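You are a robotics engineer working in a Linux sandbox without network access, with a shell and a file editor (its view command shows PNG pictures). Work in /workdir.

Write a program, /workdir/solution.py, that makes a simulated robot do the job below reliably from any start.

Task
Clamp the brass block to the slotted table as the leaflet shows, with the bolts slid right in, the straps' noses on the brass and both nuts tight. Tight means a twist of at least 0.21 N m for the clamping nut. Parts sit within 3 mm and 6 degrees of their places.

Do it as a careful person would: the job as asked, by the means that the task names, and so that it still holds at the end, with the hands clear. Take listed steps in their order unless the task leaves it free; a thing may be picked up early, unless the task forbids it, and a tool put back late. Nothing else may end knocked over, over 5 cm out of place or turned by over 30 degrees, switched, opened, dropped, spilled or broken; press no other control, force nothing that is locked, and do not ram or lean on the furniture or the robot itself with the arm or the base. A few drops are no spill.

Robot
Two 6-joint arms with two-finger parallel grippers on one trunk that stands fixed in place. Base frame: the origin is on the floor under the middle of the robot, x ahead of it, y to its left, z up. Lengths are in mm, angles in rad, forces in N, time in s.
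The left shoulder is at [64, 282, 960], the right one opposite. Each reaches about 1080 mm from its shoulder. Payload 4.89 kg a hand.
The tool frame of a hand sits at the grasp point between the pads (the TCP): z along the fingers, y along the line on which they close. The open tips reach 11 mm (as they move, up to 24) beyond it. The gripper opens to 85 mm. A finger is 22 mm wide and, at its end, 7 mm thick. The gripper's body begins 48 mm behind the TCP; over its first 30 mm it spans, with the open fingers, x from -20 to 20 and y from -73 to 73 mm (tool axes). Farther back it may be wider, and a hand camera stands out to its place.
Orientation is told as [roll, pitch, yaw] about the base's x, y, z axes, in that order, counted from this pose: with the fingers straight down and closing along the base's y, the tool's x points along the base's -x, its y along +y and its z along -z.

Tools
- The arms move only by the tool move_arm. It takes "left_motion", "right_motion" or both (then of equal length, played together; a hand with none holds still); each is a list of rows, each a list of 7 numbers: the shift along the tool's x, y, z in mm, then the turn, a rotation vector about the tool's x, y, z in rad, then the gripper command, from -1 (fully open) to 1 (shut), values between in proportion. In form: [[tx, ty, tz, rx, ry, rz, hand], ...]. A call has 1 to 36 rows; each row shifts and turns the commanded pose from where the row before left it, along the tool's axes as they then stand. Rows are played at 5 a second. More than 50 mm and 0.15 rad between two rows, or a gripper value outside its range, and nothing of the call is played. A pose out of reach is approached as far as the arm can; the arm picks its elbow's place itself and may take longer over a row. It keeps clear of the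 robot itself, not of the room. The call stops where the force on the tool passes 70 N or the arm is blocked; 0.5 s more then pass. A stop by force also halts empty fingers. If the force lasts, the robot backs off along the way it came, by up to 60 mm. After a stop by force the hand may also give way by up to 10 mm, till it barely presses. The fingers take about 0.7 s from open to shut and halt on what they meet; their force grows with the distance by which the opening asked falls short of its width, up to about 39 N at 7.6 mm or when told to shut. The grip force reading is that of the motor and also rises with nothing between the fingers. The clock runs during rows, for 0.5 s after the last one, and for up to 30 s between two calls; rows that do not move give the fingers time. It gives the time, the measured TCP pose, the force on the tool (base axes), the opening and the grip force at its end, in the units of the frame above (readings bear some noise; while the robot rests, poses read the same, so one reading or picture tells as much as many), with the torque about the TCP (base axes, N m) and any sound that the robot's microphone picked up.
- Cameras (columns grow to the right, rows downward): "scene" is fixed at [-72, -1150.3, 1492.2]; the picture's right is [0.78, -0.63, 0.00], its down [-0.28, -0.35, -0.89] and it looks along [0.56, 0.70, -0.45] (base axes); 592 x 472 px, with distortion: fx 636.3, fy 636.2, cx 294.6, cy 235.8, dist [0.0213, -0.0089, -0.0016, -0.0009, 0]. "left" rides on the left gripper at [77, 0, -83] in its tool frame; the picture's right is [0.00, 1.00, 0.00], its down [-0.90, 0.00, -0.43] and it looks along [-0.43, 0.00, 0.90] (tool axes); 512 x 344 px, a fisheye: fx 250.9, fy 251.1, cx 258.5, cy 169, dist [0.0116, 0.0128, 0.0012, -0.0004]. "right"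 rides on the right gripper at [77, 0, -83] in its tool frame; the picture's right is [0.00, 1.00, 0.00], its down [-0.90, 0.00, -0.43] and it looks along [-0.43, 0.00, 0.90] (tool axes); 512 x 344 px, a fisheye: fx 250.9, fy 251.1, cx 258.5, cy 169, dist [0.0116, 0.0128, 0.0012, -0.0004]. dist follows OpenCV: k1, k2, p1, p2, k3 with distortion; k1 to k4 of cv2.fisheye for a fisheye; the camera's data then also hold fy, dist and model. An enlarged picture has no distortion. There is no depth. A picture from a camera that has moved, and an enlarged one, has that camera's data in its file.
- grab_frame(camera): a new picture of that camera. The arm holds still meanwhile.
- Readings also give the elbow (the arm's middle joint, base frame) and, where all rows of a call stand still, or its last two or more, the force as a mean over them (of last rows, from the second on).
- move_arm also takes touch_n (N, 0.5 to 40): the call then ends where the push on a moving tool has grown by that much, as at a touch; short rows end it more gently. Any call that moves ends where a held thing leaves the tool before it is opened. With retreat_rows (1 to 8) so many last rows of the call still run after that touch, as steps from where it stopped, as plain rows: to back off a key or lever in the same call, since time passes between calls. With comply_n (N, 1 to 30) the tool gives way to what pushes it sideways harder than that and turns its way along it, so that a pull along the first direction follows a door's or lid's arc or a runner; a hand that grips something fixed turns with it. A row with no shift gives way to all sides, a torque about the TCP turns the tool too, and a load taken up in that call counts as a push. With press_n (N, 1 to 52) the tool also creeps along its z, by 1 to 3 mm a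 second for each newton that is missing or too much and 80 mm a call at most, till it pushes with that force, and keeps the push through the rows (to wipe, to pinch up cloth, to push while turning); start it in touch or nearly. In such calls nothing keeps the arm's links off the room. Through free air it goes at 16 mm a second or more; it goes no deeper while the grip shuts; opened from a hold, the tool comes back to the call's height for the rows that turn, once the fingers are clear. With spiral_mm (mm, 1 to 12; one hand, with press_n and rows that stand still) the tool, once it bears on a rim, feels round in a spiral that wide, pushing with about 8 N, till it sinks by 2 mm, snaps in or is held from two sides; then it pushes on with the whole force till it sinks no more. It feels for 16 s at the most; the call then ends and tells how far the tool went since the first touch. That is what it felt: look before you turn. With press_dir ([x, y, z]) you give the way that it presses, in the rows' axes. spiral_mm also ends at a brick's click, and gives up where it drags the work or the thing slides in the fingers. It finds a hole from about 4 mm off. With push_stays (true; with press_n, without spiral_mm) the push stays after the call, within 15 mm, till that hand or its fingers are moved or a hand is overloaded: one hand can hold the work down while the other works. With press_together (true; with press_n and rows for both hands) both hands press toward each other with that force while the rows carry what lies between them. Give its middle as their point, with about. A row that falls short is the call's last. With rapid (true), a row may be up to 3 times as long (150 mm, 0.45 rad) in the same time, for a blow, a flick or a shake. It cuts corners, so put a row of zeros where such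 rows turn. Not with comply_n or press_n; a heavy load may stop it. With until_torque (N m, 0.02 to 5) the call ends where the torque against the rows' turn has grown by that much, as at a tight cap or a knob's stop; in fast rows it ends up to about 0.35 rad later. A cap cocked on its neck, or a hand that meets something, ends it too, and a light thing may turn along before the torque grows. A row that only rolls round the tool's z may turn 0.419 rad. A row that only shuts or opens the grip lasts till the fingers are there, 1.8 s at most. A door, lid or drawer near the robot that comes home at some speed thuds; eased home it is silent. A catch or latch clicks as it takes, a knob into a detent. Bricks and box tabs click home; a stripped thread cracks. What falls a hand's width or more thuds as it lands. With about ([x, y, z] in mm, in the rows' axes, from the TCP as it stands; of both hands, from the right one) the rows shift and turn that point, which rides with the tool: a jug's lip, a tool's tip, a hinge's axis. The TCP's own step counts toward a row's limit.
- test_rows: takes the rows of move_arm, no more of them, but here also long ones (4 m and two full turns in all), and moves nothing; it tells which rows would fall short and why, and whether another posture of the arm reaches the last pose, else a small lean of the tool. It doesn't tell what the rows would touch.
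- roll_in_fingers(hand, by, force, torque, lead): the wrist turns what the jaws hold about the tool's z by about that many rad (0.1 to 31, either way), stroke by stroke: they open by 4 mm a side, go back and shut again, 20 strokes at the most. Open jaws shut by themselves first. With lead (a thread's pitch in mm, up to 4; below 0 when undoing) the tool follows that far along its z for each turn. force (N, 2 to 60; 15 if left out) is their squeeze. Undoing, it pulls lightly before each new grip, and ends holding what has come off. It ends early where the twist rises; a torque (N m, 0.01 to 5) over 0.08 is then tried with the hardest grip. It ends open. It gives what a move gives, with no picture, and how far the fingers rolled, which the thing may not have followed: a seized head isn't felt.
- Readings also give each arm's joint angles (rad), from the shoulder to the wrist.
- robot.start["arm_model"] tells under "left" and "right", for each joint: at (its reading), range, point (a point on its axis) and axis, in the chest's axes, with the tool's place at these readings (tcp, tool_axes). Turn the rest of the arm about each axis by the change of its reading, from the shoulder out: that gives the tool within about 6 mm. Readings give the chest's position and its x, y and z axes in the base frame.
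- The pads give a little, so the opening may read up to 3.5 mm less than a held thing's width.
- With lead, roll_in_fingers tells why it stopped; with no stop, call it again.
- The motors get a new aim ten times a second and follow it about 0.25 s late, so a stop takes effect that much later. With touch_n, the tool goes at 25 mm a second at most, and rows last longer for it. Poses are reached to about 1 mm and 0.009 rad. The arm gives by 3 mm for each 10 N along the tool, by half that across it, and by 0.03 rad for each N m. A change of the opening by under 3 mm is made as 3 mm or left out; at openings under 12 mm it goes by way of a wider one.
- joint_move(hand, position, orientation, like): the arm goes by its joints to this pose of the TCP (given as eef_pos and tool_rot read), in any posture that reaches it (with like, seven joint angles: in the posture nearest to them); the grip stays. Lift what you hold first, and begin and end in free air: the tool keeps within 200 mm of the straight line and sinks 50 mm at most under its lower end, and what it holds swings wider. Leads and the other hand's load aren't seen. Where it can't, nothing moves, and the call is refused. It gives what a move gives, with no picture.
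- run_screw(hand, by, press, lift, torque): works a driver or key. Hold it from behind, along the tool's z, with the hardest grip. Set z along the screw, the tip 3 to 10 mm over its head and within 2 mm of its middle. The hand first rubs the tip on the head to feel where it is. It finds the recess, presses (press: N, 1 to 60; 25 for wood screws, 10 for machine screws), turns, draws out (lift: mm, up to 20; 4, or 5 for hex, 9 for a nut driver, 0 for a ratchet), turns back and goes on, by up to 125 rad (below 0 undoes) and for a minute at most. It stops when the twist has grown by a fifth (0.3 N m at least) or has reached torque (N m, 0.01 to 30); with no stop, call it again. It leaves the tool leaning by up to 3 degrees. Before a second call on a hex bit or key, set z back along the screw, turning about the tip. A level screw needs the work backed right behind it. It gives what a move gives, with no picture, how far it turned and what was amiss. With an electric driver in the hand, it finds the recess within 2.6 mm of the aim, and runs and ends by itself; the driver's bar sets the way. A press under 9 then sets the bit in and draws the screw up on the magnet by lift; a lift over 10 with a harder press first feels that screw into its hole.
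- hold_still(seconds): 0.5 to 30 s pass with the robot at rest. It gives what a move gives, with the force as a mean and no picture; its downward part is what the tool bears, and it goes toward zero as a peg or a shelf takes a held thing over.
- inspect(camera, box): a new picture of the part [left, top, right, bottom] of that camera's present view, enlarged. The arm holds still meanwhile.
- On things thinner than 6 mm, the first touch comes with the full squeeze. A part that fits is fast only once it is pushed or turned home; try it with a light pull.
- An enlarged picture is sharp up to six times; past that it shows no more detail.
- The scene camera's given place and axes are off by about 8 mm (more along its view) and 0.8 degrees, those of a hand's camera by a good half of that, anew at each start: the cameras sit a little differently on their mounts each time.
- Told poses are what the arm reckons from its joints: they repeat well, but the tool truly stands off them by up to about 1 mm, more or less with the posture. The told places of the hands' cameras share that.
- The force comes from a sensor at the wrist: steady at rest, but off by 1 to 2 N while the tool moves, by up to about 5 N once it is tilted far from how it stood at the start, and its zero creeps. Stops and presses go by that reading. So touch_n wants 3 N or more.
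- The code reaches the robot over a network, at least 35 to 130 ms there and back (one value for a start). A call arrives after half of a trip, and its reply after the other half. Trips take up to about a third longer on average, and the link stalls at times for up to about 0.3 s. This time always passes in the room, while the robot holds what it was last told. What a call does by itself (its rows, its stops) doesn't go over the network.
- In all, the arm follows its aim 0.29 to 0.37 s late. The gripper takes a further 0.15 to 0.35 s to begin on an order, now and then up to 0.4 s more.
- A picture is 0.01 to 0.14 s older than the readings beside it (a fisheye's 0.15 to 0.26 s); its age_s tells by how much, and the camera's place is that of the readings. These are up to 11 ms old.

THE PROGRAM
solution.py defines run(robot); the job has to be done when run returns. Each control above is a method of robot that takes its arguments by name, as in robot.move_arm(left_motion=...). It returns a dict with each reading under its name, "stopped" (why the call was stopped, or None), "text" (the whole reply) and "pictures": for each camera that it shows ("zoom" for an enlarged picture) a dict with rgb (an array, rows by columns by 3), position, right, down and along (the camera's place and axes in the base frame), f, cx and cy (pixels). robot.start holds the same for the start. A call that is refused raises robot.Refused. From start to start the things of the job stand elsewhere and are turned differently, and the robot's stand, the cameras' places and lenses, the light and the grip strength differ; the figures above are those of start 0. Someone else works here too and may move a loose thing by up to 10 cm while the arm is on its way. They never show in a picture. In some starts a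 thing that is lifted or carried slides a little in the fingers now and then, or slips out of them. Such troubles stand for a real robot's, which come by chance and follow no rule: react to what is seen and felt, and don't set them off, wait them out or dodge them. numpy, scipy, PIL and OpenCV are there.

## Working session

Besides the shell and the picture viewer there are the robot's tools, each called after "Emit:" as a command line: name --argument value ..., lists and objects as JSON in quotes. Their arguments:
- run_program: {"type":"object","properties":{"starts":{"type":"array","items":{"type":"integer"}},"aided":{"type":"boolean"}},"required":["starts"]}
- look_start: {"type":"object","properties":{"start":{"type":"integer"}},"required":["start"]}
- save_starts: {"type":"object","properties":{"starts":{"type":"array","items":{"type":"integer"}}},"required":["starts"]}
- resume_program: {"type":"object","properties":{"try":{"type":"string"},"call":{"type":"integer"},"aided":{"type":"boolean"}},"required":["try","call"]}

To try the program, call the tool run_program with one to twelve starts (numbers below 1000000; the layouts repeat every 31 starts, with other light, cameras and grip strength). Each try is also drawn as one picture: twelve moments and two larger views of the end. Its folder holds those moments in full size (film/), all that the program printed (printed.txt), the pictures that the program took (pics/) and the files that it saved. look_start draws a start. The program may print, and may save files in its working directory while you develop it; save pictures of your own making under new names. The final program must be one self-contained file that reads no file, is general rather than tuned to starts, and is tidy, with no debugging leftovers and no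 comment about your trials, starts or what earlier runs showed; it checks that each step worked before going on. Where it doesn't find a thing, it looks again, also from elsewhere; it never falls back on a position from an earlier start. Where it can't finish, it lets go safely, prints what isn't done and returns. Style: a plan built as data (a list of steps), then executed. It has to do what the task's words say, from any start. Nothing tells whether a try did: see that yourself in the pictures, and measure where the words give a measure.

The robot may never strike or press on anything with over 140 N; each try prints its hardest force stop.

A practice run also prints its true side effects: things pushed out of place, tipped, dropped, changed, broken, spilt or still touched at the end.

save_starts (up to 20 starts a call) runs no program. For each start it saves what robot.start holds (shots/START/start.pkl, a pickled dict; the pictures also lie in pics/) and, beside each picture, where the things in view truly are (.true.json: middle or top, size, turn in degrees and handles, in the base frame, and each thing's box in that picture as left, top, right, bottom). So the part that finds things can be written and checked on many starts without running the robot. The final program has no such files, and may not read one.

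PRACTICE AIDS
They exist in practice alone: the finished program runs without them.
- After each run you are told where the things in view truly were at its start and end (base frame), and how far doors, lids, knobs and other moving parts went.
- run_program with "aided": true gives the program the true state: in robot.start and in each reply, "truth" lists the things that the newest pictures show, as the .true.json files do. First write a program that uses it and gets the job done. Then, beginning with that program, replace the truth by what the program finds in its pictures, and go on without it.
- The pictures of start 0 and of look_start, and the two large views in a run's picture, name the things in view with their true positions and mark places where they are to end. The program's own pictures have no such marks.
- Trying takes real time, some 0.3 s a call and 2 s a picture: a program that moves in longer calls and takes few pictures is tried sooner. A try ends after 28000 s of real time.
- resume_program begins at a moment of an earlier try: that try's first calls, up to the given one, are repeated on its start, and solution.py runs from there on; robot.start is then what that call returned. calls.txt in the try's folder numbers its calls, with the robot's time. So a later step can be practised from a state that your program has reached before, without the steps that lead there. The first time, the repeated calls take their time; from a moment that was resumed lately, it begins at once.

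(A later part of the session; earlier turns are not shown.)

Emit:
run_program --starts '[0,2,3,5,6,7,11,13,15,19]'

```text
start 0: the program ran to its end; ended at 33 s after 14 calls; force stops 0; side effects: none; picture: runs/007_start0/film.png
truly, at the start (base frame, mm): slotted table middle [800.0, -187.0, 797.0], turned -87.0 degrees; nest plate middle [797.0, 267.0, 796.0], turned 127.0 degrees; brass block middle [704.0, 296.0, 794.0], turned 180.0 degrees; slot bolt middle [807.0, 81.0, 818.0], turned -90.0 degrees; heel block middle [884.0, 136.0, 803.0], turned 81.0 degrees; strap clamp middle [772.0, 170.0, 794.0], turned 90.0 degrees; slot bolt middle [811.0, -6.0, 818.0], turned -85.0 degrees; heel block middle [866.0, 15.0, 805.0], turned -90.0 degrees; strap clamp middle [842.0, 161.0, 794.0], turned -90.0 degrees; clamping nut middle [692.0, 110.0, 786.0], turned -43.0 degrees; clamping nut middle [691.0, -42.0, 786.0], turned -28.0 degrees; clamp set board middle [807.0, 143.0, 787.0], turned -90.0 degrees; large screwdriver middle [794.0, 592.0, 792.0], turned -112.0 degrees
truly, at the end (base frame, mm): slotted table middle [800.0, -187.0, 797.0], turned -87.0 degrees; nest plate middle [797.0, 267.0, 796.0], turned 127.0 degrees; brass block middle [704.0, 296.0, 794.0], turned 180.0 degrees; slot bolt middle [807.0, 81.0, 818.0], turned -90.0 degrees; heel block middle [884.0, 136.0, 803.0], turned 81.0 degrees; strap clamp middle [772.0, 170.0, 794.0], turned 90.0 degrees; slot bolt middle [811.0, -6.0, 818.0], turned -85.0 degrees; heel block middle [866.0, 15.0, 805.0], turned -90.0 degrees; strap clamp middle [842.0, 161.0, 794.0], turned -90.0 degrees; clamping nut middle [692.0, 110.0, 786.0], turned -43.0 degrees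; clamping nut middle [691.0, -42.0, 786.0], turned -28.0 degrees; leaflet middle [798.0, -555.0, 913.0], turned -90.0 degrees; large screwdriver middle [794.0, 592.0, 792.0], turned -112.0 degrees
truly, parts that move: digital scale tare button slides from 0 (shut) to 2 (open) mm: -0 at the start, -0 to -0 on the way, -0 at the end; drill lever turns from 0 (shut) to 72 (open) degrees: -0 at the start, -0 to -0 on the way, -0 at the end; drill switch turns from 0 (shut) to 24 (open) degrees: 0 at the start, 0 to 0 on the way, 0 at the end
right [ 739. -341. 1063.] None [-0.118 -0.194 -0.027 -0.003  0.     0.002] (array([164.94643494]), array([-0.08077129])) [-0.082, 0.408, 0.0, 1.293, 1.758, 1.571, -0.084]
right [ 739. -191. 1063.] None [-0.218 -0.294  0.173 -0.003  0.     0.002] (array([135.28516383]), array([0.1416431])) [0.141, 0.492, 0.0, 1.168, 1.714, 1.581, 0.14]
right [ 739.  -41. 1063.] None [-0.218 -1.394  0.373 -0.003  0.     0.002] (array([79.65874875]), array([0.34303823])) [0.342, 0.665, 0.0, 0.892, 1.607, 1.592, 0.339]
left [ 740.   19. 1062.] None [-0.325  0.344 -0.833 -0.001  0.    -0.003] (array([70.46066987]), array([-0.36703083])) [0.368, 0.7, 0.0, 0.84, 1.593, 1.59, 0.363]
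left [ 740.  159. 1062.] None [-0.025  0.344 -0.533 -0.001  0.    -0.003] (array([126.14070485]), array([-0.18359072])) [0.183, 0.522, 0.0, 1.127, 1.705, 1.58, 0.18]
left [ 740.  299. 1062.] None [-0.125  0.244 -0.233 -0.001 -0.002 -0.003] (array([159.91005632]), array([0.02067691])) [-0.021, 0.424, 0.0, 1.274, 1.754, 1.569, -0.024]

start 2: the program ran to its end; ended at 30 s after 14 calls; force stops 0; side effects: none; picture: runs/007_start2/film.png
truly, at the start (base frame, mm): slotted table middle [778.0, -314.0, 797.0], turned 93.0 degrees; nest plate middle [808.0, 129.0, 796.0], turned -95.0 degrees; brass block middle [735.0, 193.0, 795.0], turned 15.0 degrees; slot bolt middle [743.0, -45.0, 818.0], turned -95.0 degrees; heel block middle [838.0, 6.0, 803.0], turned -81.0 degrees; strap clamp middle [717.0, 46.0, 794.0], turned 85.0 degrees; slot bolt middle [737.0, -111.0, 818.0], turned -95.0 degrees; heel block middle [842.0, -131.0, 796.0], turned -44.0 degrees; strap clamp middle [785.0, 31.0, 794.0], turned -95.0 degrees; clamping nut middle [685.0, -25.0, 795.0], turned -144.0 degrees; clamping nut middle [674.0, -142.0, 795.0], turned -117.0 degrees; clamp set board middle [749.0, 16.0, 787.0], turned -95.0 degrees; leaflet middle [750.0, -675.0, 913.0], turned -90.0 degrees; digital scale tare button middle [909.0, -380.0, 799.0], slid to -0.0 (shut 0.0, open 2.0)
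truly, at the end (base frame, mm): slotted table middle [778.0, -314.0, 797.0], turned 93.0 degrees; nest plate middle [808.0, 129.0, 796.0], turned -95.0 degrees; brass block middle [735.0, 193.0, 795.0], turned 15.0 degrees; slot bolt middle [743.0, -45.0, 818.0], turned -95.0 degrees; heel block middle [838.0, 6.0, 803.0], turned -81.0 degrees; strap clamp middle [717.0, 46.0, 794.0], turned 85.0 degrees; slot bolt middle [737.0, -111.0, 818.0], turned -95.0 degrees; heel block middle [842.0, -131.0, 796.0], turned -44.0 degrees; strap clamp middle [785.0, 31.0, 794.0], turned -95.0 degrees; clamping nut middle [685.0, -25.0, 795.0], turned -144.0 degrees; clamping nut middle [674.0, -142.0, 795.0], turned -117.0 degrees; tailstock handwheel middle [726.0, 612.0, 883.0], turned to -0.0 degrees (shut 0.0, open 360.0); large screwdriver middle [744.0, 492.0, 792.0], turned -112.0 degrees; feed handwheel middle [662.0, 629.0, 815.0], turned to 0.0 degrees (shut 0.0, open 360.0); small screwdriver middle [739.0, 556.0, 786.0], turned -128.0 degrees; leaflet middle [750.0, -675.0, 913.0], turned -90.0 degrees
truly, parts that move: digital scale tare button slides from 0 (shut) to 2 (open) mm: -0 at the start, -0 to -0 on the way, -0 at the end; drill lever turns from 0 (shut) to 72 (open) degrees: -0 at the start, -0 to -0 on the way, -0 at the end; drill switch turns from 0 (shut) to 24 (open) degrees: 0 at the start, 0 to 0 on the way, 0 at the end; drill quill slides from 0 (shut) to 36 (open) mm: -0 at the start, -0 to -0 on the way, -0 at the end; tailstock handwheel turns from 0 (shut) to 360 (open) degrees: -0 at the start, -0 to -0 on the way, -0 at the end; feed handwheel turns from 0 (shut) to 360 (open) degrees: 0 at the start, 0 to 0 on the way, 0 at the end
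right [ 739. -341. 1063.] None [-0.097 -0.207  0.061  0.003  0.001  0.001] (array([164.68152467]), array([-0.08002915])) [-0.084, 0.408, 0.0, 1.293, 1.754, 1.564, -0.084]
right [ 739. -191. 1063.] None [-0.097 -0.507 -0.239 -0.001  0.001  0.002] (array([135.09236615]), array([0.14237333])) [0.14, 0.492, 0.0, 1.168, 1.716, 1.58, 0.14]
right [ 739.  -41. 1063.] None [ 1.030e-01 -1.007e+00 -7.390e-01 -1.000e-03  1.000e-03  2.000e-03] (array([79.53567657]), array([0.34379309])) [0.34, 0.667, 0.0, 0.892, 1.609, 1.59, 0.34]
left [ 740.   19. 1062.] None [-0.26   0.379 -0.598  0.003  0.003 -0.005] (array([69.46202465]), array([-0.36826869])) [0.368, 0.703, 0.0, 0.829, 1.581, 1.592, 0.363]
left [ 740.  159. 1062.] None [ 0.24   0.479 -0.198  0.001  0.001  0.003] (array([125.13920507]), array([-0.18501718])) [0.183, 0.524, 0.0, 1.122, 1.7, 1.58, 0.187]
left [ 740.  299. 1062.] None [ 0.04   0.179 -0.398  0.001  0.001  0.003] (array([158.93711927]), array([0.01903748])) [-0.021, 0.426, 0.0, 1.271, 1.751, 1.569, -0.017]

start 3: the program ran to its end; ended at 32 s after 14 calls; force stops 0; side effects: none; picture: runs/007_start3/film.png
truly, at the start (base frame, mm): slotted table middle [916.0, -195.0, 797.0], turned -91.0 degrees; nest plate middle [966.0, 301.0, 796.0], turned -65.0 degrees; brass block middle [807.0, 318.0, 794.0], turned -96.0 degrees; slot bolt middle [883.0, 73.0, 818.0], turned -90.0 degrees; heel block middle [922.0, 93.0, 804.0], turned 77.0 degrees; strap clamp middle [848.0, 162.0, 794.0], turned 90.0 degrees; slot bolt middle [878.0, -26.0, 818.0], turned -10.0 degrees; heel block middle [975.0, -54.0, 790.0], turned -102.0 degrees; strap clamp middle [918.0, 153.0, 794.0], turned -90.0 degrees; clamping nut middle [837.0, 55.0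, 795.0], turned 140.0 degrees; clamping nut middle [825.0, -20.0, 795.0], turned 170.0 degrees
truly, at the end (base frame, mm): slotted table middle [916.0, -195.0, 797.0], turned -91.0 degrees; nest plate middle [966.0, 301.0, 796.0], turned -65.0 degrees; brass block middle [807.0, 318.0, 794.0], turned -96.0 degrees; slot bolt middle [883.0, 73.0, 818.0], turned -90.0 degrees; heel block middle [922.0, 93.0, 804.0], turned 77.0 degrees; strap clamp middle [848.0, 162.0, 794.0], turned 90.0 degrees; slot bolt middle [878.0, -26.0, 818.0], turned -10.0 degrees; heel block middle [975.0, -54.0, 790.0], turned -102.0 degrees; strap clamp middle [918.0, 153.0, 794.0], turned -90.0 degrees; clamping nut middle [837.0, 55.0, 795.0], turned 140.0 degrees; clamping nut middle [825.0, -20.0, 795.0], turned 170.0 degrees
truly, parts that move: digital scale tare button slides from 0 (shut) to 2 (open) mm: -0 at the start, -0 to -0 on the way, -0 at the end
right [ 740. -340. 1063.] None [ 0.006  0.385 -0.151 -0.001  0.005  0.003] (array([164.52609613]), array([-0.08065056])) [-0.08, 0.412, 0.0, 1.286, 1.751, 1.566, -0.084]
right [ 740. -190. 1063.] None [-0.194 -0.315  0.249  0.001  0.005  0.003] (array([134.82270118]), array([0.14159405])) [0.14, 0.497, 0.0, 1.161, 1.709, 1.576, 0.136]
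right [ 740.  -40. 1063.] None [ 0.406 -0.515  0.249  0.001  0.005  0.003] (array([79.16679961]), array([0.34280695])) [0.34, 0.672, 0.0, 0.881, 1.6, 1.587, 0.337]
left [ 740.   21. 1063.] None [-0.831 -0.108 -0.782  0.     0.004 -0.002] (array([70.44526415]), array([-0.36669452])) [0.367, 0.7, 0.0, 0.836, 1.585, 1.59, 0.365]
left [ 740.  161. 1063.] None [ 0.069  0.592 -0.782  0.     0.004 -0.002] (array([125.86745801]), array([-0.18305844])) [0.182, 0.524, 0.0, 1.122, 1.696, 1.58, 0.18]
left [ 740.  301. 1063.] None [ 0.369  0.092 -0.782  0.     0.004 -0.002] (array([159.36142384]), array([0.02126273])) [-0.023, 0.428, 0.0, 1.267, 1.747, 1.569, -0.024]

start 5: the program ran to its end; ended at 30 s after 14 calls; force stops 0; side effects: none; picture: runs/007_start5/film.png
truly, at the start (base frame, mm): slotted table middle [775.0, -332.0, 797.0], turned -91.0 degrees; nest plate middle [871.0, 128.0, 796.0], turned -127.0 degrees; brass block middle [694.0, 93.0, 795.0], turned -175.0 degrees; slot bolt middle [787.0, -66.0, 818.0], turned -146.0 degrees; heel block middle [910.0, -8.0, 795.0], turned 109.0 degrees; strap clamp middle [757.0, 11.0, 794.0], turned 90.0 degrees; slot bolt middle [770.0, -174.0, 818.0], turned 89.0 degrees; heel block middle [899.0, -171.0, 796.0], turned 132.0 degrees; strap clamp middle [827.0, 2.0, 794.0], turned -90.0 degrees; clamping nut middle [711.0, -66.0, 795.0], turned 15.0 degrees; clamping nut middle [707.0, -164.0, 795.0], turned -80.0 degrees; clamp set board middle [792.0, -15.0, 787.0], turned -90.0 degrees; digital scale tare button middle [959.0, -430.0, 799.0], slid to -0.0 (shut 0.0, open 2.0); large screwdriver middle [794.0, 442.0, 792.0], turned -112.0 degrees
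truly, at the end (base frame, mm): slotted table middle [775.0, -332.0, 797.0], turned -91.0 degrees; nest plate middle [871.0, 128.0, 796.0], turned -127.0 degrees; brass block middle [694.0, 93.0, 795.0], turned -175.0 degrees; slot bolt middle [787.0, -66.0, 818.0], turned -146.0 degrees; heel block middle [910.0, -8.0, 795.0], turned 109.0 degrees; strap clamp middle [757.0, 11.0, 794.0], turned 90.0 degrees; slot bolt middle [770.0, -174.0, 818.0], turned 89.0 degrees; heel block middle [899.0, -171.0, 796.0], turned 132.0 degrees; strap clamp middle [827.0, 2.0, 794.0], turned -90.0 degrees; clamping nut middle [711.0, -66.0, 795.0], turned 15.0 degrees; clamping nut middle [707.0, -164.0, 795.0], turned -80.0 degrees; tailstock handwheel middle [776.0, 562.0, 883.0], turned to -0.0 degrees (shut 0.0, open 360.0); feed handwheel middle [712.0, 579.0, 815.0], turned to 0.0 degrees (shut 0.0, open 360.0); large screwdriver middle [794.0, 442.0, 792.0], turned -112.0 degrees; cross slide handwheel middle [634.0, 703.0, 827.0], turned to -0.0 degrees (shut 0.0, open 360.0); small screwdriver middle [789.0, 506.0, 786.0], turned -128.0 degrees
truly, parts that move: digital scale tare button slides from 0 (shut) to 2 (open) mm: -0 at the start, -0 to -0 on the way, -0 at the end; drill lever turns from 0 (shut) to 72 (open) degrees: -0 at the start, -0 to -0 on the way, -0 at the end; drill switch turns from 0 (shut) to 24 (open) degrees: 0 at the start, 0 to 0 on the way, 0 at the end; tailstock handwheel turns from 0 (shut) to 360 (open) degrees: -0 at the start, -0 to -0 on the way, -0 at the end; feed handwheel turns from 0 (shut) to 360 (open) degrees: 0 at the start, 0 to 0 on the way, 0 at the end; cross slide handwheel turns from 0 (shut) to 360 (open) degrees: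 -0 at the start, -0 to -0 on the way, -0 at the end
right [ 739. -340. 1063.] None [-0.219  0.614  0.068 -0.001  0.002 -0.001] (array([164.59608606]), array([-0.07864988])) [-0.08, 0.41, 0.0, 1.292, 1.754, 1.569, -0.079]
right [ 739. -190. 1063.] None [-0.519 -0.086  0.268 -0.001  0.    -0.001] (array([134.74391564]), array([0.14360541])) [0.143, 0.494, 0.0, 1.166, 1.714, 1.58, 0.143]
right [ 739.  -40. 1063.] None [-0.419 -0.486 -0.932 -0.001  0.    -0.001] (array([78.96185602]), array([0.34475656])) [0.344, 0.668, 0.0, 0.89, 1.607, 1.59, 0.344]
left [ 739.   20. 1062.] None [-0.241  0.085  0.205  0.004  0.    -0.   ] (array([70.70918181]), array([-0.36866403])) [0.368, 0.698, 0.0, 0.838, 1.587, 1.592, 0.367]
left [ 739.  160. 1062.] None [-0.041  0.785 -0.395  0.004  0.    -0.   ] (array([126.37183124]), array([-0.18511286])) [0.183, 0.52, 0.0, 1.129, 1.702, 1.581, 0.183]
left [ 739.  300. 1062.] None [-0.341  0.285 -0.395 -0.     0.    -0.001] (array([160.11846628]), array([0.0192844])) [-0.021, 0.422, 0.0, 1.278, 1.754, 1.567, -0.023]

start 6: the program ran to its end; ended at 32 s after 14 calls; force stops 0; side effects: none; picture: runs/007_start6/film.png
truly, at the start (base frame, mm): slotted table middle [791.0, -161.0, 797.0], turned -130.0 degrees; nest plate middle [879.0, 342.0, 796.0], turned -62.0 degrees; brass block middle [711.0, 368.0, 795.0], turned 160.0 degrees; slot bolt middle [789.0, 128.0, 818.0], turned -90.0 degrees; heel block middle [905.0, 145.0, 795.0], turned -90.0 degrees; strap clamp middle [754.0, 217.0, 794.0], turned 90.0 degrees; slot bolt middle [788.0, 62.0, 818.0], turned -90.0 degrees; heel block middle [875.0, 21.0, 803.0], turned 50.0 degrees; strap clamp middle [824.0, 208.0, 794.0], turned -90.0 degrees; clamping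 nut middle [737.0, 113.0, 795.0], turned -137.0 degrees; clamping nut middle [721.0, 52.0, 795.0], turned 99.0 degrees; clamp set board middle [789.0, 190.0, 787.0], turned -90.0 degrees
truly, at the end (base frame, mm): slotted table middle [791.0, -161.0, 797.0], turned -130.0 degrees; nest plate middle [879.0, 342.0, 796.0], turned -62.0 degrees; brass block middle [711.0, 368.0, 795.0], turned 160.0 degrees; slot bolt middle [789.0, 128.0, 818.0], turned -90.0 degrees; heel block middle [905.0, 145.0, 795.0], turned -90.0 degrees; strap clamp middle [754.0, 217.0, 794.0], turned 90.0 degrees; slot bolt middle [788.0, 62.0, 818.0], turned -90.0 degrees; heel block middle [875.0, 21.0, 803.0], turned 50.0 degrees; strap clamp middle [824.0, 208.0, 794.0], turned -90.0 degrees; clamping nut middle [737.0, 113.0, 795.0], turned -137.0 degrees; clamping nut middle [721.0, 52.0, 795.0], turned 99.0 degrees; leaflet middle [800.0, -525.0, 913.0], turned -90.0 degrees; large screwdriver middle [794.0, 643.0, 792.0], turned -112.0 degrees
truly, parts that move: digital scale tare button slides from 0 (shut) to 2 (open) mm: -0 at the start, -0 to -0 on the way, -0 at the end; drill lever turns from 0 (shut) to 72 (open) degrees: -0 at the start, -0 to -0 on the way, -0 at the end; drill switch turns from 0 (shut) to 24 (open) degrees: 0 at the start, 0 to 0 on the way, 0 at the end
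right [ 739. -340. 1063.] None [ 0.192  0.194  0.21   0.002 -0.     0.002] (array([164.83707845]), array([-0.07929525])) [-0.082, 0.408, 0.0, 1.292, 1.754, 1.562, -0.082]
right [ 739. -190. 1063.] None [-0.208  0.194  0.91   0.002  0.002  0.001] (array([135.12693541]), array([0.14312276])) [0.14, 0.492, 0.0, 1.166, 1.712, 1.574, 0.14]
right [ 739.  -40. 1063.] None [-0.208 -0.506  0.21   0.002  0.002  0.001] (array([79.46013312]), array([0.3444636])) [0.342, 0.667, 0.0, 0.892, 1.607, 1.585, 0.342]
left [ 739.   19. 1062.] None [-0.531 -0.356  0.006 -0.001 -0.004  0.003] (array([70.3975006]), array([-0.36859371])) [0.37, 0.696, 0.0, 0.843, 1.593, 1.592, 0.37]
left [ 739.  159. 1062.] None [-0.631  0.244  0.206 -0.001 -0.004  0.003] (array([126.18320487]), array([-0.18508415])) [0.185, 0.517, 0.0, 1.133, 1.707, 1.581, 0.187]
left [ 739.  299. 1062.] None [ 0.069  0.044  0.806 -0.001 -0.004  0.003] (array([160.07643848]), array([0.01934394])) [-0.021, 0.421, 0.0, 1.276, 1.754, 1.569, -0.017]

start 7: the program ran to its end; ended at 30 s after 14 calls; force stops 0; side effects: none; picture: runs/007_start7/film.png
truly, at the start (base frame, mm): slotted table middle [805.0, -358.0, 797.0], turned -86.0 degrees; nest plate middle [924.0, 146.0, 796.0], turned 89.0 degrees; brass block middle [745.0, 146.0, 795.0], turned 70.0 degrees; slot bolt middle [845.0, -36.0, 818.0], turned -90.0 degrees; heel block middle [905.0, -35.0, 805.0], turned -90.0 degrees; strap clamp middle [810.0, 53.0, 794.0], turned 90.0 degrees; slot bolt middle [845.0, -102.0, 818.0], turned -90.0 degrees; heel block middle [872.0, -169.0, 795.0], turned 12.0 degrees; strap clamp middle [880.0, 44.0, 794.0], turned -90.0 degrees; clamping nut middle [785.0, -36.0, 795.0], turned -90.0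 degrees; clamping nut middle [785.0, -102.0, 795.0], turned -90.0 degrees; leaflet middle [850.0, -725.0, 913.0], turned -90.0 degrees; digital scale tare button middle [1009.0, -430.0, 799.0], slid to -0.0 (shut 0.0, open 2.0)
truly, at the end (base frame, mm): slotted table middle [805.0, -358.0, 797.0], turned -86.0 degrees; nest plate middle [924.0, 146.0, 796.0], turned 89.0 degrees; brass block middle [745.0, 146.0, 795.0], turned 70.0 degrees; slot bolt middle [845.0, -36.0, 818.0], turned -90.0 degrees; heel block middle [905.0, -35.0, 805.0], turned -90.0 degrees; strap clamp middle [810.0, 53.0, 794.0], turned 90.0 degrees; slot bolt middle [845.0, -102.0, 818.0], turned -90.0 degrees; heel block middle [872.0, -169.0, 795.0], turned 12.0 degrees; strap clamp middle [880.0, 44.0, 794.0], turned -90.0 degrees; clamping nut middle [785.0, -36.0, 795.0], turned -90.0 degrees; clamping nut middle [785.0, -102.0, 795.0], turned -90.0 degrees; feed handwheel middle [762.0, 579.0, 815.0], turned to 0.0 degrees (shut 0.0, open 360.0); tailstock handwheel middle [826.0, 562.0, 883.0], turned to -0.0 degrees (shut 0.0, open 360.0); cross slide handwheel middle [684.0, 703.0, 827.0], turned to -0.0 degrees (shut 0.0, open 360.0); large screwdriver middle [844.0, 442.0, 792.0], turned -112.0 degrees; small screwdriver middle [839.0, 506.0, 786.0], turned -128.0 degrees
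truly, parts that move: digital scale tare button slides from 0 (shut) to 2 (open) mm: -0 at the start, -0 to -0 on the way, -0 at the end; drill lever turns from 0 (shut) to 72 (open) degrees: -0 at the start, -0 to -0 on the way, -0 at the end; drill switch turns from 0 (shut) to 24 (open) degrees: 0 at the start, 0 to 0 on the way, 0 at the end; tailstock handwheel turns from 0 (shut) to 360 (open) degrees: -0 at the start, -0 to -0 on the way, -0 at the end; feed handwheel turns from 0 (shut) to 360 (open) degrees: 0 at the start, 0 to 0 on the way, 0 at the end; cross slide handwheel turns from 0 (shut) to 360 (open) degrees: -0 at the start, -0 to -0 on the way, -0 at the end
right [ 739. -340. 1063.] None [-0.08   0.339  0.532 -0.004 -0.001 -0.001] (array([165.03237012]), array([-0.08036073])) [-0.08, 0.407, 0.0, 1.295, 1.758, 1.569, -0.079]
right [ 739. -190. 1063.] None [-0.38  -0.361  0.032 -0.004 -0.001 -0.001] (array([135.26985372]), array([0.14206507])) [0.141, 0.492, 0.0, 1.169, 1.716, 1.581, 0.143]
right [ 739.  -40. 1063.] None [-0.18  -0.961  0.832 -0.004 -0.001 -0.001] (array([79.5501306]), array([0.34339636])) [0.344, 0.665, 0.0, 0.892, 1.609, 1.592, 0.344]
left [ 737.   20. 1064.] None [-0.001 -0.049  0.101 -0.    -0.003 -0.002] (array([70.67988858]), array([-0.36974043])) [0.37, 0.693, 0.0, 0.843, 1.59, 1.592, 0.367]
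left [ 737.  160. 1064.] None [-0.101 -0.049  0.001 -0.    -0.003 -0.002] (array([126.43914111]), array([-0.18592568])) [0.185, 0.515, 0.0, 1.133, 1.703, 1.581, 0.183]
left [ 737.  300. 1064.] None [ 0.099  0.351 -0.399 -0.    -0.003 -0.002] (array([160.2960521]), array([0.01890827])) [-0.021, 0.417, 0.0, 1.279, 1.754, 1.569, -0.023]

start 11: the program ran to its end; ended at 32 s after 14 calls; force stops 0; side effects: none; picture: runs/007_start11/film.png
truly, at the start (base frame, mm): slotted table middle [780.0, -232.0, 797.0], turned -86.0 degrees; nest plate middle [786.0, 231.0, 796.0], turned 95.0 degrees; brass block middle [644.0, 259.0, 794.0], turned 100.0 degrees; slot bolt middle [740.0, 23.0, 818.0], turned -91.0 degrees; heel block middle [866.0, 49.0, 790.0], turned -178.0 degrees; strap clamp middle [707.0, 113.0, 794.0], turned 89.0 degrees; slot bolt middle [739.0, -42.0, 818.0], turned -91.0 degrees; heel block middle [799.0, -44.0, 805.0], turned -91.0 degrees; strap clamp middle [777.0, 102.0, 794.0], turned -91.0 degrees; clamping nut middle [677.0, 35.0, 795.0], turned -177.0 degrees; clamping nut middle [658.0, -61.0, 795.0], turned -53.0 degrees; clamp set board middle [741.0, 85.0, 787.0], turned -91.0 degrees; large screwdriver middle [744.0, 543.0, 792.0], turned -112.0 degrees; brass bar middle [945.0, 196.0, 791.0], turned 86.0 degrees; aluminium bar middle [945.0, 239.0, 791.0], turned 87.0 degrees; t-handle key middle [795.0, 485.0, 784.0], turned -35.0 degrees
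truly, at the end (base frame, mm): slotted table middle [780.0, -232.0, 797.0], turned -86.0 degrees; nest plate middle [786.0, 231.0, 796.0], turned 95.0 degrees; brass block middle [644.0, 259.0, 794.0], turned 100.0 degrees; slot bolt middle [740.0, 23.0, 818.0], turned -91.0 degrees; heel block middle [866.0, 49.0, 790.0], turned -178.0 degrees; strap clamp middle [707.0, 113.0, 794.0], turned 89.0 degrees; slot bolt middle [739.0, -42.0, 818.0], turned -91.0 degrees; heel block middle [799.0, -44.0, 805.0], turned -91.0 degrees; strap clamp middle [777.0, 102.0, 794.0], turned -91.0 degrees; clamping nut middle [677.0, 35.0, 795.0], turned -177.0 degrees; clamping nut middle [658.0, -61.0, 795.0], turned -53.0 degrees; leaflet middle [742.0, -615.0, 913.0], turned -88.0 degrees; large screwdriver middle [744.0, 543.0, 792.0], turned -112.0 degrees; tailstock handwheel middle [726.0, 662.0, 883.0], turned to -0.0 degrees (shut 0.0, open 360.0); feed handwheel middle [662.0, 680.0, 815.0], turned to 0.0 degrees (shut 0.0, open 360.0); small screwdriver middle [739.0, 606.0, 786.0], turned -128.0 degrees
truly, parts that move: digital scale tare button slides from 0 (shut) to 2 (open) mm: -0 at the start, -0 to -0 on the way, -0 at the end; drill lever turns from 0 (shut) to 72 (open) degrees: -0 at the start, -0 to -0 on the way, -0 at the end; drill quill slides from 0 (shut) to 36 (open) mm: -0 at the start, -0 to -0 on the way, -0 at the end; tailstock handwheel turns from 0 (shut) to 360 (open) degrees: -0 at the start, -0 to -0 on the way, -0 at the end; feed handwheel turns from 0 (shut) to 360 (open) degrees: 0 at the start, 0 to 0 on the way, 0 at the end
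right [ 740. -341. 1063.] None [-0.022  0.073 -0.556 -0.     0.001  0.001] (array([164.46179864]), array([-0.08305499])) [-0.082, 0.41, 0.0, 1.293, 1.758, 1.566, -0.084]
right [ 740. -191. 1063.] None [-0.222 -0.427  0.044 -0.    -0.001  0.001] (array([134.9541047]), array([0.13925032])) [0.14, 0.494, 0.0, 1.168, 1.716, 1.578, 0.138]
right [ 740.  -41. 1063.] None [-0.322 -0.727  0.044 -0.    -0.001  0.001] (array([79.47462344]), array([0.34063447])) [0.34, 0.667, 0.0, 0.892, 1.609, 1.59, 0.339]
left [ 740.   20. 1062.] None [-0.072 -0.088 -0.31  -0.001  0.006  0.001] (array([69.68086447]), array([-0.36949946])) [0.367, 0.705, 0.0, 0.826, 1.576, 1.588, 0.37]
left [ 740.  160. 1062.] None [ 0.128  0.112 -0.01   0.003  0.001 -0.004] (array([125.32557894]), array([-0.18615471])) [0.185, 0.524, 0.0, 1.121, 1.696, 1.583, 0.18]
left [ 740.  300. 1062.] None [-0.072 -0.288  0.19   0.001  0.001 -0.004] (array([159.08476179]), array([0.01797088])) [-0.019, 0.426, 0.0, 1.267, 1.747, 1.573, -0.023]

start 13: the program ran to its end; ended at 30 s after 14 calls; force stops 0; side effects: none; picture: runs/007_start13/film.png
truly, at the start (base frame, mm): slotted table middle [871.0, -256.0, 797.0], turned -106.0 degrees; nest plate middle [761.0, 82.0, 795.0], turned -83.0 degrees; brass block middle [772.0, 190.0, 796.0], turned -159.0 degrees; slot bolt middle [860.0, 11.0, 818.0], turned -90.0 degrees; heel block middle [920.0, 11.0, 805.0], turned -90.0 degrees; strap clamp middle [825.0, 99.0, 794.0], turned 90.0 degrees; slot bolt middle [860.0, -55.0, 818.0], turned -90.0 degrees; heel block middle [925.0, -84.0, 803.0], turned 40.0 degrees; strap clamp middle [895.0, 90.0, 794.0], turned -90.0 degrees; clamping nut middle [800.0, 11.0, 795.0], turned -90.0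 degrees; clamping nut middle [806.0, -61.0, 795.0], turned -138.0 degrees; leaflet middle [821.0, -618.0, 913.0], turned -90.0 degrees
truly, at the end (base frame, mm): slotted table middle [871.0, -256.0, 797.0], turned -106.0 degrees; nest plate middle [761.0, 82.0, 795.0], turned -83.0 degrees; brass block middle [772.0, 190.0, 796.0], turned -159.0 degrees; slot bolt middle [860.0, 11.0, 818.0], turned -90.0 degrees; heel block middle [920.0, 11.0, 805.0], turned -90.0 degrees; strap clamp middle [825.0, 99.0, 794.0], turned 90.0 degrees; slot bolt middle [860.0, -55.0, 818.0], turned -90.0 degrees; heel block middle [925.0, -84.0, 803.0], turned 40.0 degrees; strap clamp middle [895.0, 90.0, 794.0], turned -90.0 degrees; clamping nut middle [800.0, 11.0, 795.0], turned -90.0 degrees; clamping nut middle [806.0, -61.0, 795.0], turned -138.0 degrees; leaflet middle [821.0, -618.0, 913.0], turned -90.0 degrees; large screwdriver middle [844.0, 542.0, 792.0], turned -112.0 degrees
truly, parts that move: digital scale tare button slides from 0 (shut) to 2 (open) mm: -0 at the start, -0 to -0 on the way, -0 at the end; drill lever turns from 0 (shut) to 72 (open) degrees: -0 at the start, -0 to -0 on the way, -0 at the end; drill switch turns from 0 (shut) to 24 (open) degrees: 0 at the start, 0 to 0 on the way, 0 at the end
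right [ 740. -340. 1063.] None [ 0.181  0.214 -0.076  0.002 -0.002 -0.002] (array([164.15491785]), array([-0.08092261])) [-0.082, 0.408, 0.0, 1.292, 1.758, 1.566, -0.08]
right [ 740. -190. 1063.] None [-0.819 -0.286  0.424  0.002 -0.002 -0.002] (array([134.50714432]), array([0.14126562])) [0.14, 0.492, 0.0, 1.169, 1.717, 1.578, 0.141]
right [ 740.  -40. 1063.] None [-0.519 -0.686  0.024  0.     0.     0.003] (array([78.9163738]), array([0.34247591])) [0.342, 0.667, 0.0, 0.892, 1.609, 1.588, 0.337]
left [ 740.   21. 1062.] None [ 0.084  0.337 -0.458 -0.005  0.002 -0.   ] (array([70.02840336]), array([-0.36718156])) [0.365, 0.702, 0.0, 0.834, 1.587, 1.585, 0.367]
left [ 740.  161. 1062.] None [ 0.384  0.537 -0.258 -0.003  0.002 -0.   ] (array([125.46782665]), array([-0.18370962])) [0.18, 0.524, 0.0, 1.122, 1.698, 1.576, 0.182]
left [ 740.  301. 1062.] None [ 0.384 -0.063  0.142 -0.005  0.002 -0.   ] (array([158.9930228]), array([0.02042729])) [-0.023, 0.428, 0.0, 1.267, 1.745, 1.566, -0.021]

start 15: the program ran to its end; ended at 31 s after 14 calls; force stops 0; side effects: none; picture: runs/007_start15/film.png
truly, at the start (base frame, mm): slotted table middle [832.0, -154.0, 797.0], turned -108.0 degrees; nest plate middle [884.0, 294.0, 796.0], turned -88.0 degrees; brass block middle [760.0, 348.0, 795.0], turned -120.0 degrees; slot bolt middle [843.0, 113.0, 818.0], turned -88.0 degrees; heel block middle [957.0, 123.0, 790.0], turned 143.0 degrees; strap clamp middle [804.0, 200.0, 794.0], turned 92.0 degrees; slot bolt middle [845.0, 47.0, 818.0], turned -88.0 degrees; heel block middle [905.0, 49.0, 805.0], turned -88.0 degrees; strap clamp middle [875.0, 194.0, 794.0], turned -88.0 degrees; clamping nut middle [783.0, 111.0, 795.0], turned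 -88.0 degrees; clamping nut middle [749.0, 15.0, 793.0], turned -33.0 degrees; clamp set board middle [840.0, 175.0, 787.0], turned -88.0 degrees; leaflet middle [850.0, -525.0, 913.0], turned -90.0 degrees; large screwdriver middle [844.0, 642.0, 792.0], turned -112.0 degrees; digital scale tare button middle [1009.0, -230.0, 799.0], slid to -0.0 (shut 0.0, open 2.0)
truly, at the end (base frame, mm): slotted table middle [832.0, -154.0, 797.0], turned -108.0 degrees; nest plate middle [884.0, 294.0, 796.0], turned -88.0 degrees; brass block middle [760.0, 348.0, 795.0], turned -120.0 degrees; slot bolt middle [843.0, 113.0, 818.0], turned -88.0 degrees; heel block middle [957.0, 123.0, 790.0], turned 143.0 degrees; strap clamp middle [804.0, 200.0, 794.0], turned 92.0 degrees; slot bolt middle [845.0, 47.0, 818.0], turned -88.0 degrees; heel block middle [905.0, 49.0, 805.0], turned -88.0 degrees; strap clamp middle [875.0, 194.0, 794.0], turned -88.0 degrees; clamping nut middle [783.0, 111.0, 795.0], turned -88.0 degrees; clamping nut middle [749.0, 15.0, 793.0], turned -33.0 degrees; leaflet middle [850.0, -525.0, 913.0], turned -90.0 degrees
truly, parts that move: digital scale tare button slides from 0 (shut) to 2 (open) mm: -0 at the start, -0 to -0 on the way, -0 at the end; drill lever turns from 0 (shut) to 72 (open) degrees: -0 at the start, -0 to -0 on the way, -0 at the end; drill switch turns from 0 (shut) to 24 (open) degrees: 0 at the start, 0 to 0 on the way, 0 at the end
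right [ 739. -339. 1063.] None [ 0.103  0.111  0.091 -0.    -0.     0.   ] (array([165.24979467]), array([-0.07951958])) [-0.08, 0.408, 0.0, 1.293, 1.759, 1.567, -0.08]
right [ 739. -189. 1063.] None [ 0.003 -0.489  0.091 -0.    -0.     0.   ] (array([135.4373539]), array([0.14293391])) [0.141, 0.494, 0.0, 1.168, 1.717, 1.58, 0.141]
right [ 739.  -39. 1063.] None [ 0.203 -0.889  0.091 -0.    -0.     0.   ] (array([79.66221835]), array([0.34425335])) [0.342, 0.667, 0.0, 0.892, 1.611, 1.59, 0.342]
left [ 739.   20. 1062.] None [ 0.336 -0.025 -0.399  0.001  0.005  0.004] (array([71.47950131]), array([-0.36684865])) [0.367, 0.7, 0.0, 0.836, 1.585, 1.59, 0.368]
left [ 739.  160. 1062.] None [0.136 0.075 0.201 0.001 0.005 0.004] (array([127.18401236]), array([-0.18306652])) [0.183, 0.52, 0.0, 1.126, 1.698, 1.581, 0.185]
left [ 739.  300. 1062.] None [-0.464  0.375  0.501  0.001  0.005  0.004] (array([160.95416365]), array([0.02161263])) [-0.023, 0.421, 0.0, 1.274, 1.749, 1.571, -0.021]

start 19: the program ran to its end; ended at 31 s after 14 calls; force stops 0; side effects: none; picture: runs/007_start19/film.png
truly, at the start (base frame, mm): slotted table middle [712.0, -351.0, 797.0], turned -79.0 degrees; nest plate middle [808.0, 155.0, 795.0], turned 18.0 degrees; brass block middle [674.0, 159.0, 794.0], turned -20.0 degrees; slot bolt middle [760.0, -82.0, 818.0], turned -90.0 degrees; heel block middle [820.0, -82.0, 805.0], turned -90.0 degrees; strap clamp middle [725.0, 6.0, 794.0], turned 90.0 degrees; slot bolt middle [761.0, -185.0, 818.0], turned 32.0 degrees; heel block middle [816.0, -179.0, 803.0], turned 22.0 degrees; strap clamp middle [795.0, -3.0, 794.0], turned -90.0 degrees; clamping nut middle [660.0, -50.0, 791.0], turned -10.0 degrees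; clamping nut middle [691.0, -171.0, 795.0], turned -123.0 degrees; clamp set board middle [760.0, -20.0, 787.0], turned -90.0 degrees; digital scale tare button middle [909.0, -430.0, 799.0], slid to -0.0 (shut 0.0, open 2.0)
truly, at the end (base frame, mm): slotted table middle [712.0, -351.0, 797.0], turned -79.0 degrees; nest plate middle [808.0, 155.0, 795.0], turned 18.0 degrees; brass block middle [674.0, 159.0, 794.0], turned -20.0 degrees; slot bolt middle [760.0, -82.0, 818.0], turned -90.0 degrees; heel block middle [820.0, -82.0, 805.0], turned -90.0 degrees; strap clamp middle [725.0, 6.0, 794.0], turned 90.0 degrees; slot bolt middle [761.0, -185.0, 818.0], turned 32.0 degrees; heel block middle [816.0, -179.0, 803.0], turned 22.0 degrees; strap clamp middle [795.0, -3.0, 794.0], turned -90.0 degrees; clamping nut middle [660.0, -50.0, 791.0], turned -10.0 degrees; clamping nut middle [691.0, -171.0, 795.0], turned -123.0 degrees; tailstock handwheel middle [726.0, 562.0, 883.0], turned to -0.0 degrees (shut 0.0, open 360.0); feed handwheel middle [662.0, 579.0, 815.0], turned to 0.0 degrees (shut 0.0, open 360.0); large screwdriver middle [744.0, 442.0, 792.0], turned -112.0 degrees; small screwdriver middle [739.0, 506.0, 786.0], turned -128.0 degrees; swarf tangle middle [680.0, 648.0, 829.0], turned -90.0 degrees
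truly, parts that move: digital scale tare button slides from 0 (shut) to 2 (open) mm: -0 at the start, -0 to -0 on the way, -0 at the end; drill lever turns from 0 (shut) to 72 (open) degrees: -0 at the start, -0 to -0 on the way, -0 at the end; drill switch turns from 0 (shut) to 24 (open) degrees: 0 at the start, 0 to 0 on the way, 0 at the end; drill quill slides from 0 (shut) to 36 (open) mm: -0 at the start, -0 to -0 on the way, -0 at the end; tailstock handwheel turns from 0 (shut) to 360 (open) degrees: -0 at the start, -0 to -0 on the way, -0 at the end; feed handwheel turns from 0 (shut) to 360 (open) degrees: 0 at the start, 0 to 0 on the way, 0 at the end
right [ 739. -340. 1063.] None [-0.026  0.157 -0.054  0.001  0.001 -0.   ] (array([164.7093074]), array([-0.08096641])) [-0.082, 0.408, 0.0, 1.293, 1.756, 1.567, -0.082]
right [ 739. -190. 1063.] None [-0.226 -0.243 -0.454  0.001  0.001 -0.   ] (array([135.04500947]), array([0.14140911])) [0.141, 0.494, 0.0, 1.168, 1.716, 1.58, 0.14]
right [ 739.  -40. 1063.] None [ 0.174 -0.943 -0.754 -0.001  0.001 -0.   ] (array([79.42076672]), array([0.34276355])) [0.34, 0.667, 0.0, 0.892, 1.609, 1.59, 0.34]
left [ 740.   19. 1062.] None [-0.295  0.587 -0.234  0.001  0.001 -0.   ] (array([69.37319179]), array([-0.36855593])) [0.367, 0.702, 0.0, 0.834, 1.587, 1.59, 0.367]
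left [ 740.  159. 1062.] None [-0.295  0.687 -0.434  0.001  0.001 -0.   ] (array([125.05015787]), array([-0.18533506])) [0.183, 0.524, 0.0, 1.122, 1.7, 1.58, 0.183]
left [ 740.  299. 1062.] None [-0.095  0.387 -0.334  0.001  0.001 -0.   ] (array([158.85088357]), array([0.01867193])) [-0.021, 0.426, 0.0, 1.271, 1.749, 1.569, -0.021]
```

```bash
cd /workdir && ls -la . src && cat build.sh
```

```text
.:
total 96
drwxr-xr-x  9 agent agent  4096 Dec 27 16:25 .
drwxr-xr-x 22 root  root   4096 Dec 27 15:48 ..
drwxr-xr-x  2 agent agent  4096 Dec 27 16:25 __pycache__
-rw-r--r--  1 agent agent  2204 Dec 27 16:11 base.py
-rwxr-xr-x  1 agent agent   168 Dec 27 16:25 build.sh
-rw-r--r--  1 agent agent  6786 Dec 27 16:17 geomfit.py
-rw-r--r--  1 agent agent  1712 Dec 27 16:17 gf2.py
-rw-r--r--  1 agent agent   519 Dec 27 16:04 mont.py
drwxr-xr-x  2 agent agent  4096 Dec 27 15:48 pics
drwxr-xr-x 22 agent agent  4096 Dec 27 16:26 runs
drwxr-xr-x 22 agent agent  4096 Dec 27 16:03 shots
-rw-r--r--  1 agent agent 32067 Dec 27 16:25 solution.py
drwxr-xr-x  2 agent agent  4096 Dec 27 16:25 src
drwxr-xr-x  3 agent agent  4096 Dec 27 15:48 start0
drwxr-xr-x  2 agent agent  4096 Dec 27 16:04 tmp

src:
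total 48
drwxr-xr-x 2 agent agent  4096 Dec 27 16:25 .
drwxr-xr-x 9 agent agent  4096 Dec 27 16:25 ..
-rw-r--r-- 1 agent agent  6398 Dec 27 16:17 00_head.py
-rw-r--r-- 1 agent agent  6732 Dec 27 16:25 10_shapes.py
-rw-r--r-- 1 agent agent  6784 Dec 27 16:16 20_vision.py
-rw-r--r-- 1 agent agent 11472 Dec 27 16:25 30_arm.py
-rw-r--r-- 1 agent agent   681 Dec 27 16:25 99_survey.py
#!/bin/bash
cd /workdir
cat src/[0-8]*.py > solution.py
if [ -n "$1" ]; then cat src/99_$1.py >> solution.py; fi
python3 -m py_compile solution.py && wc -l solution.py
```

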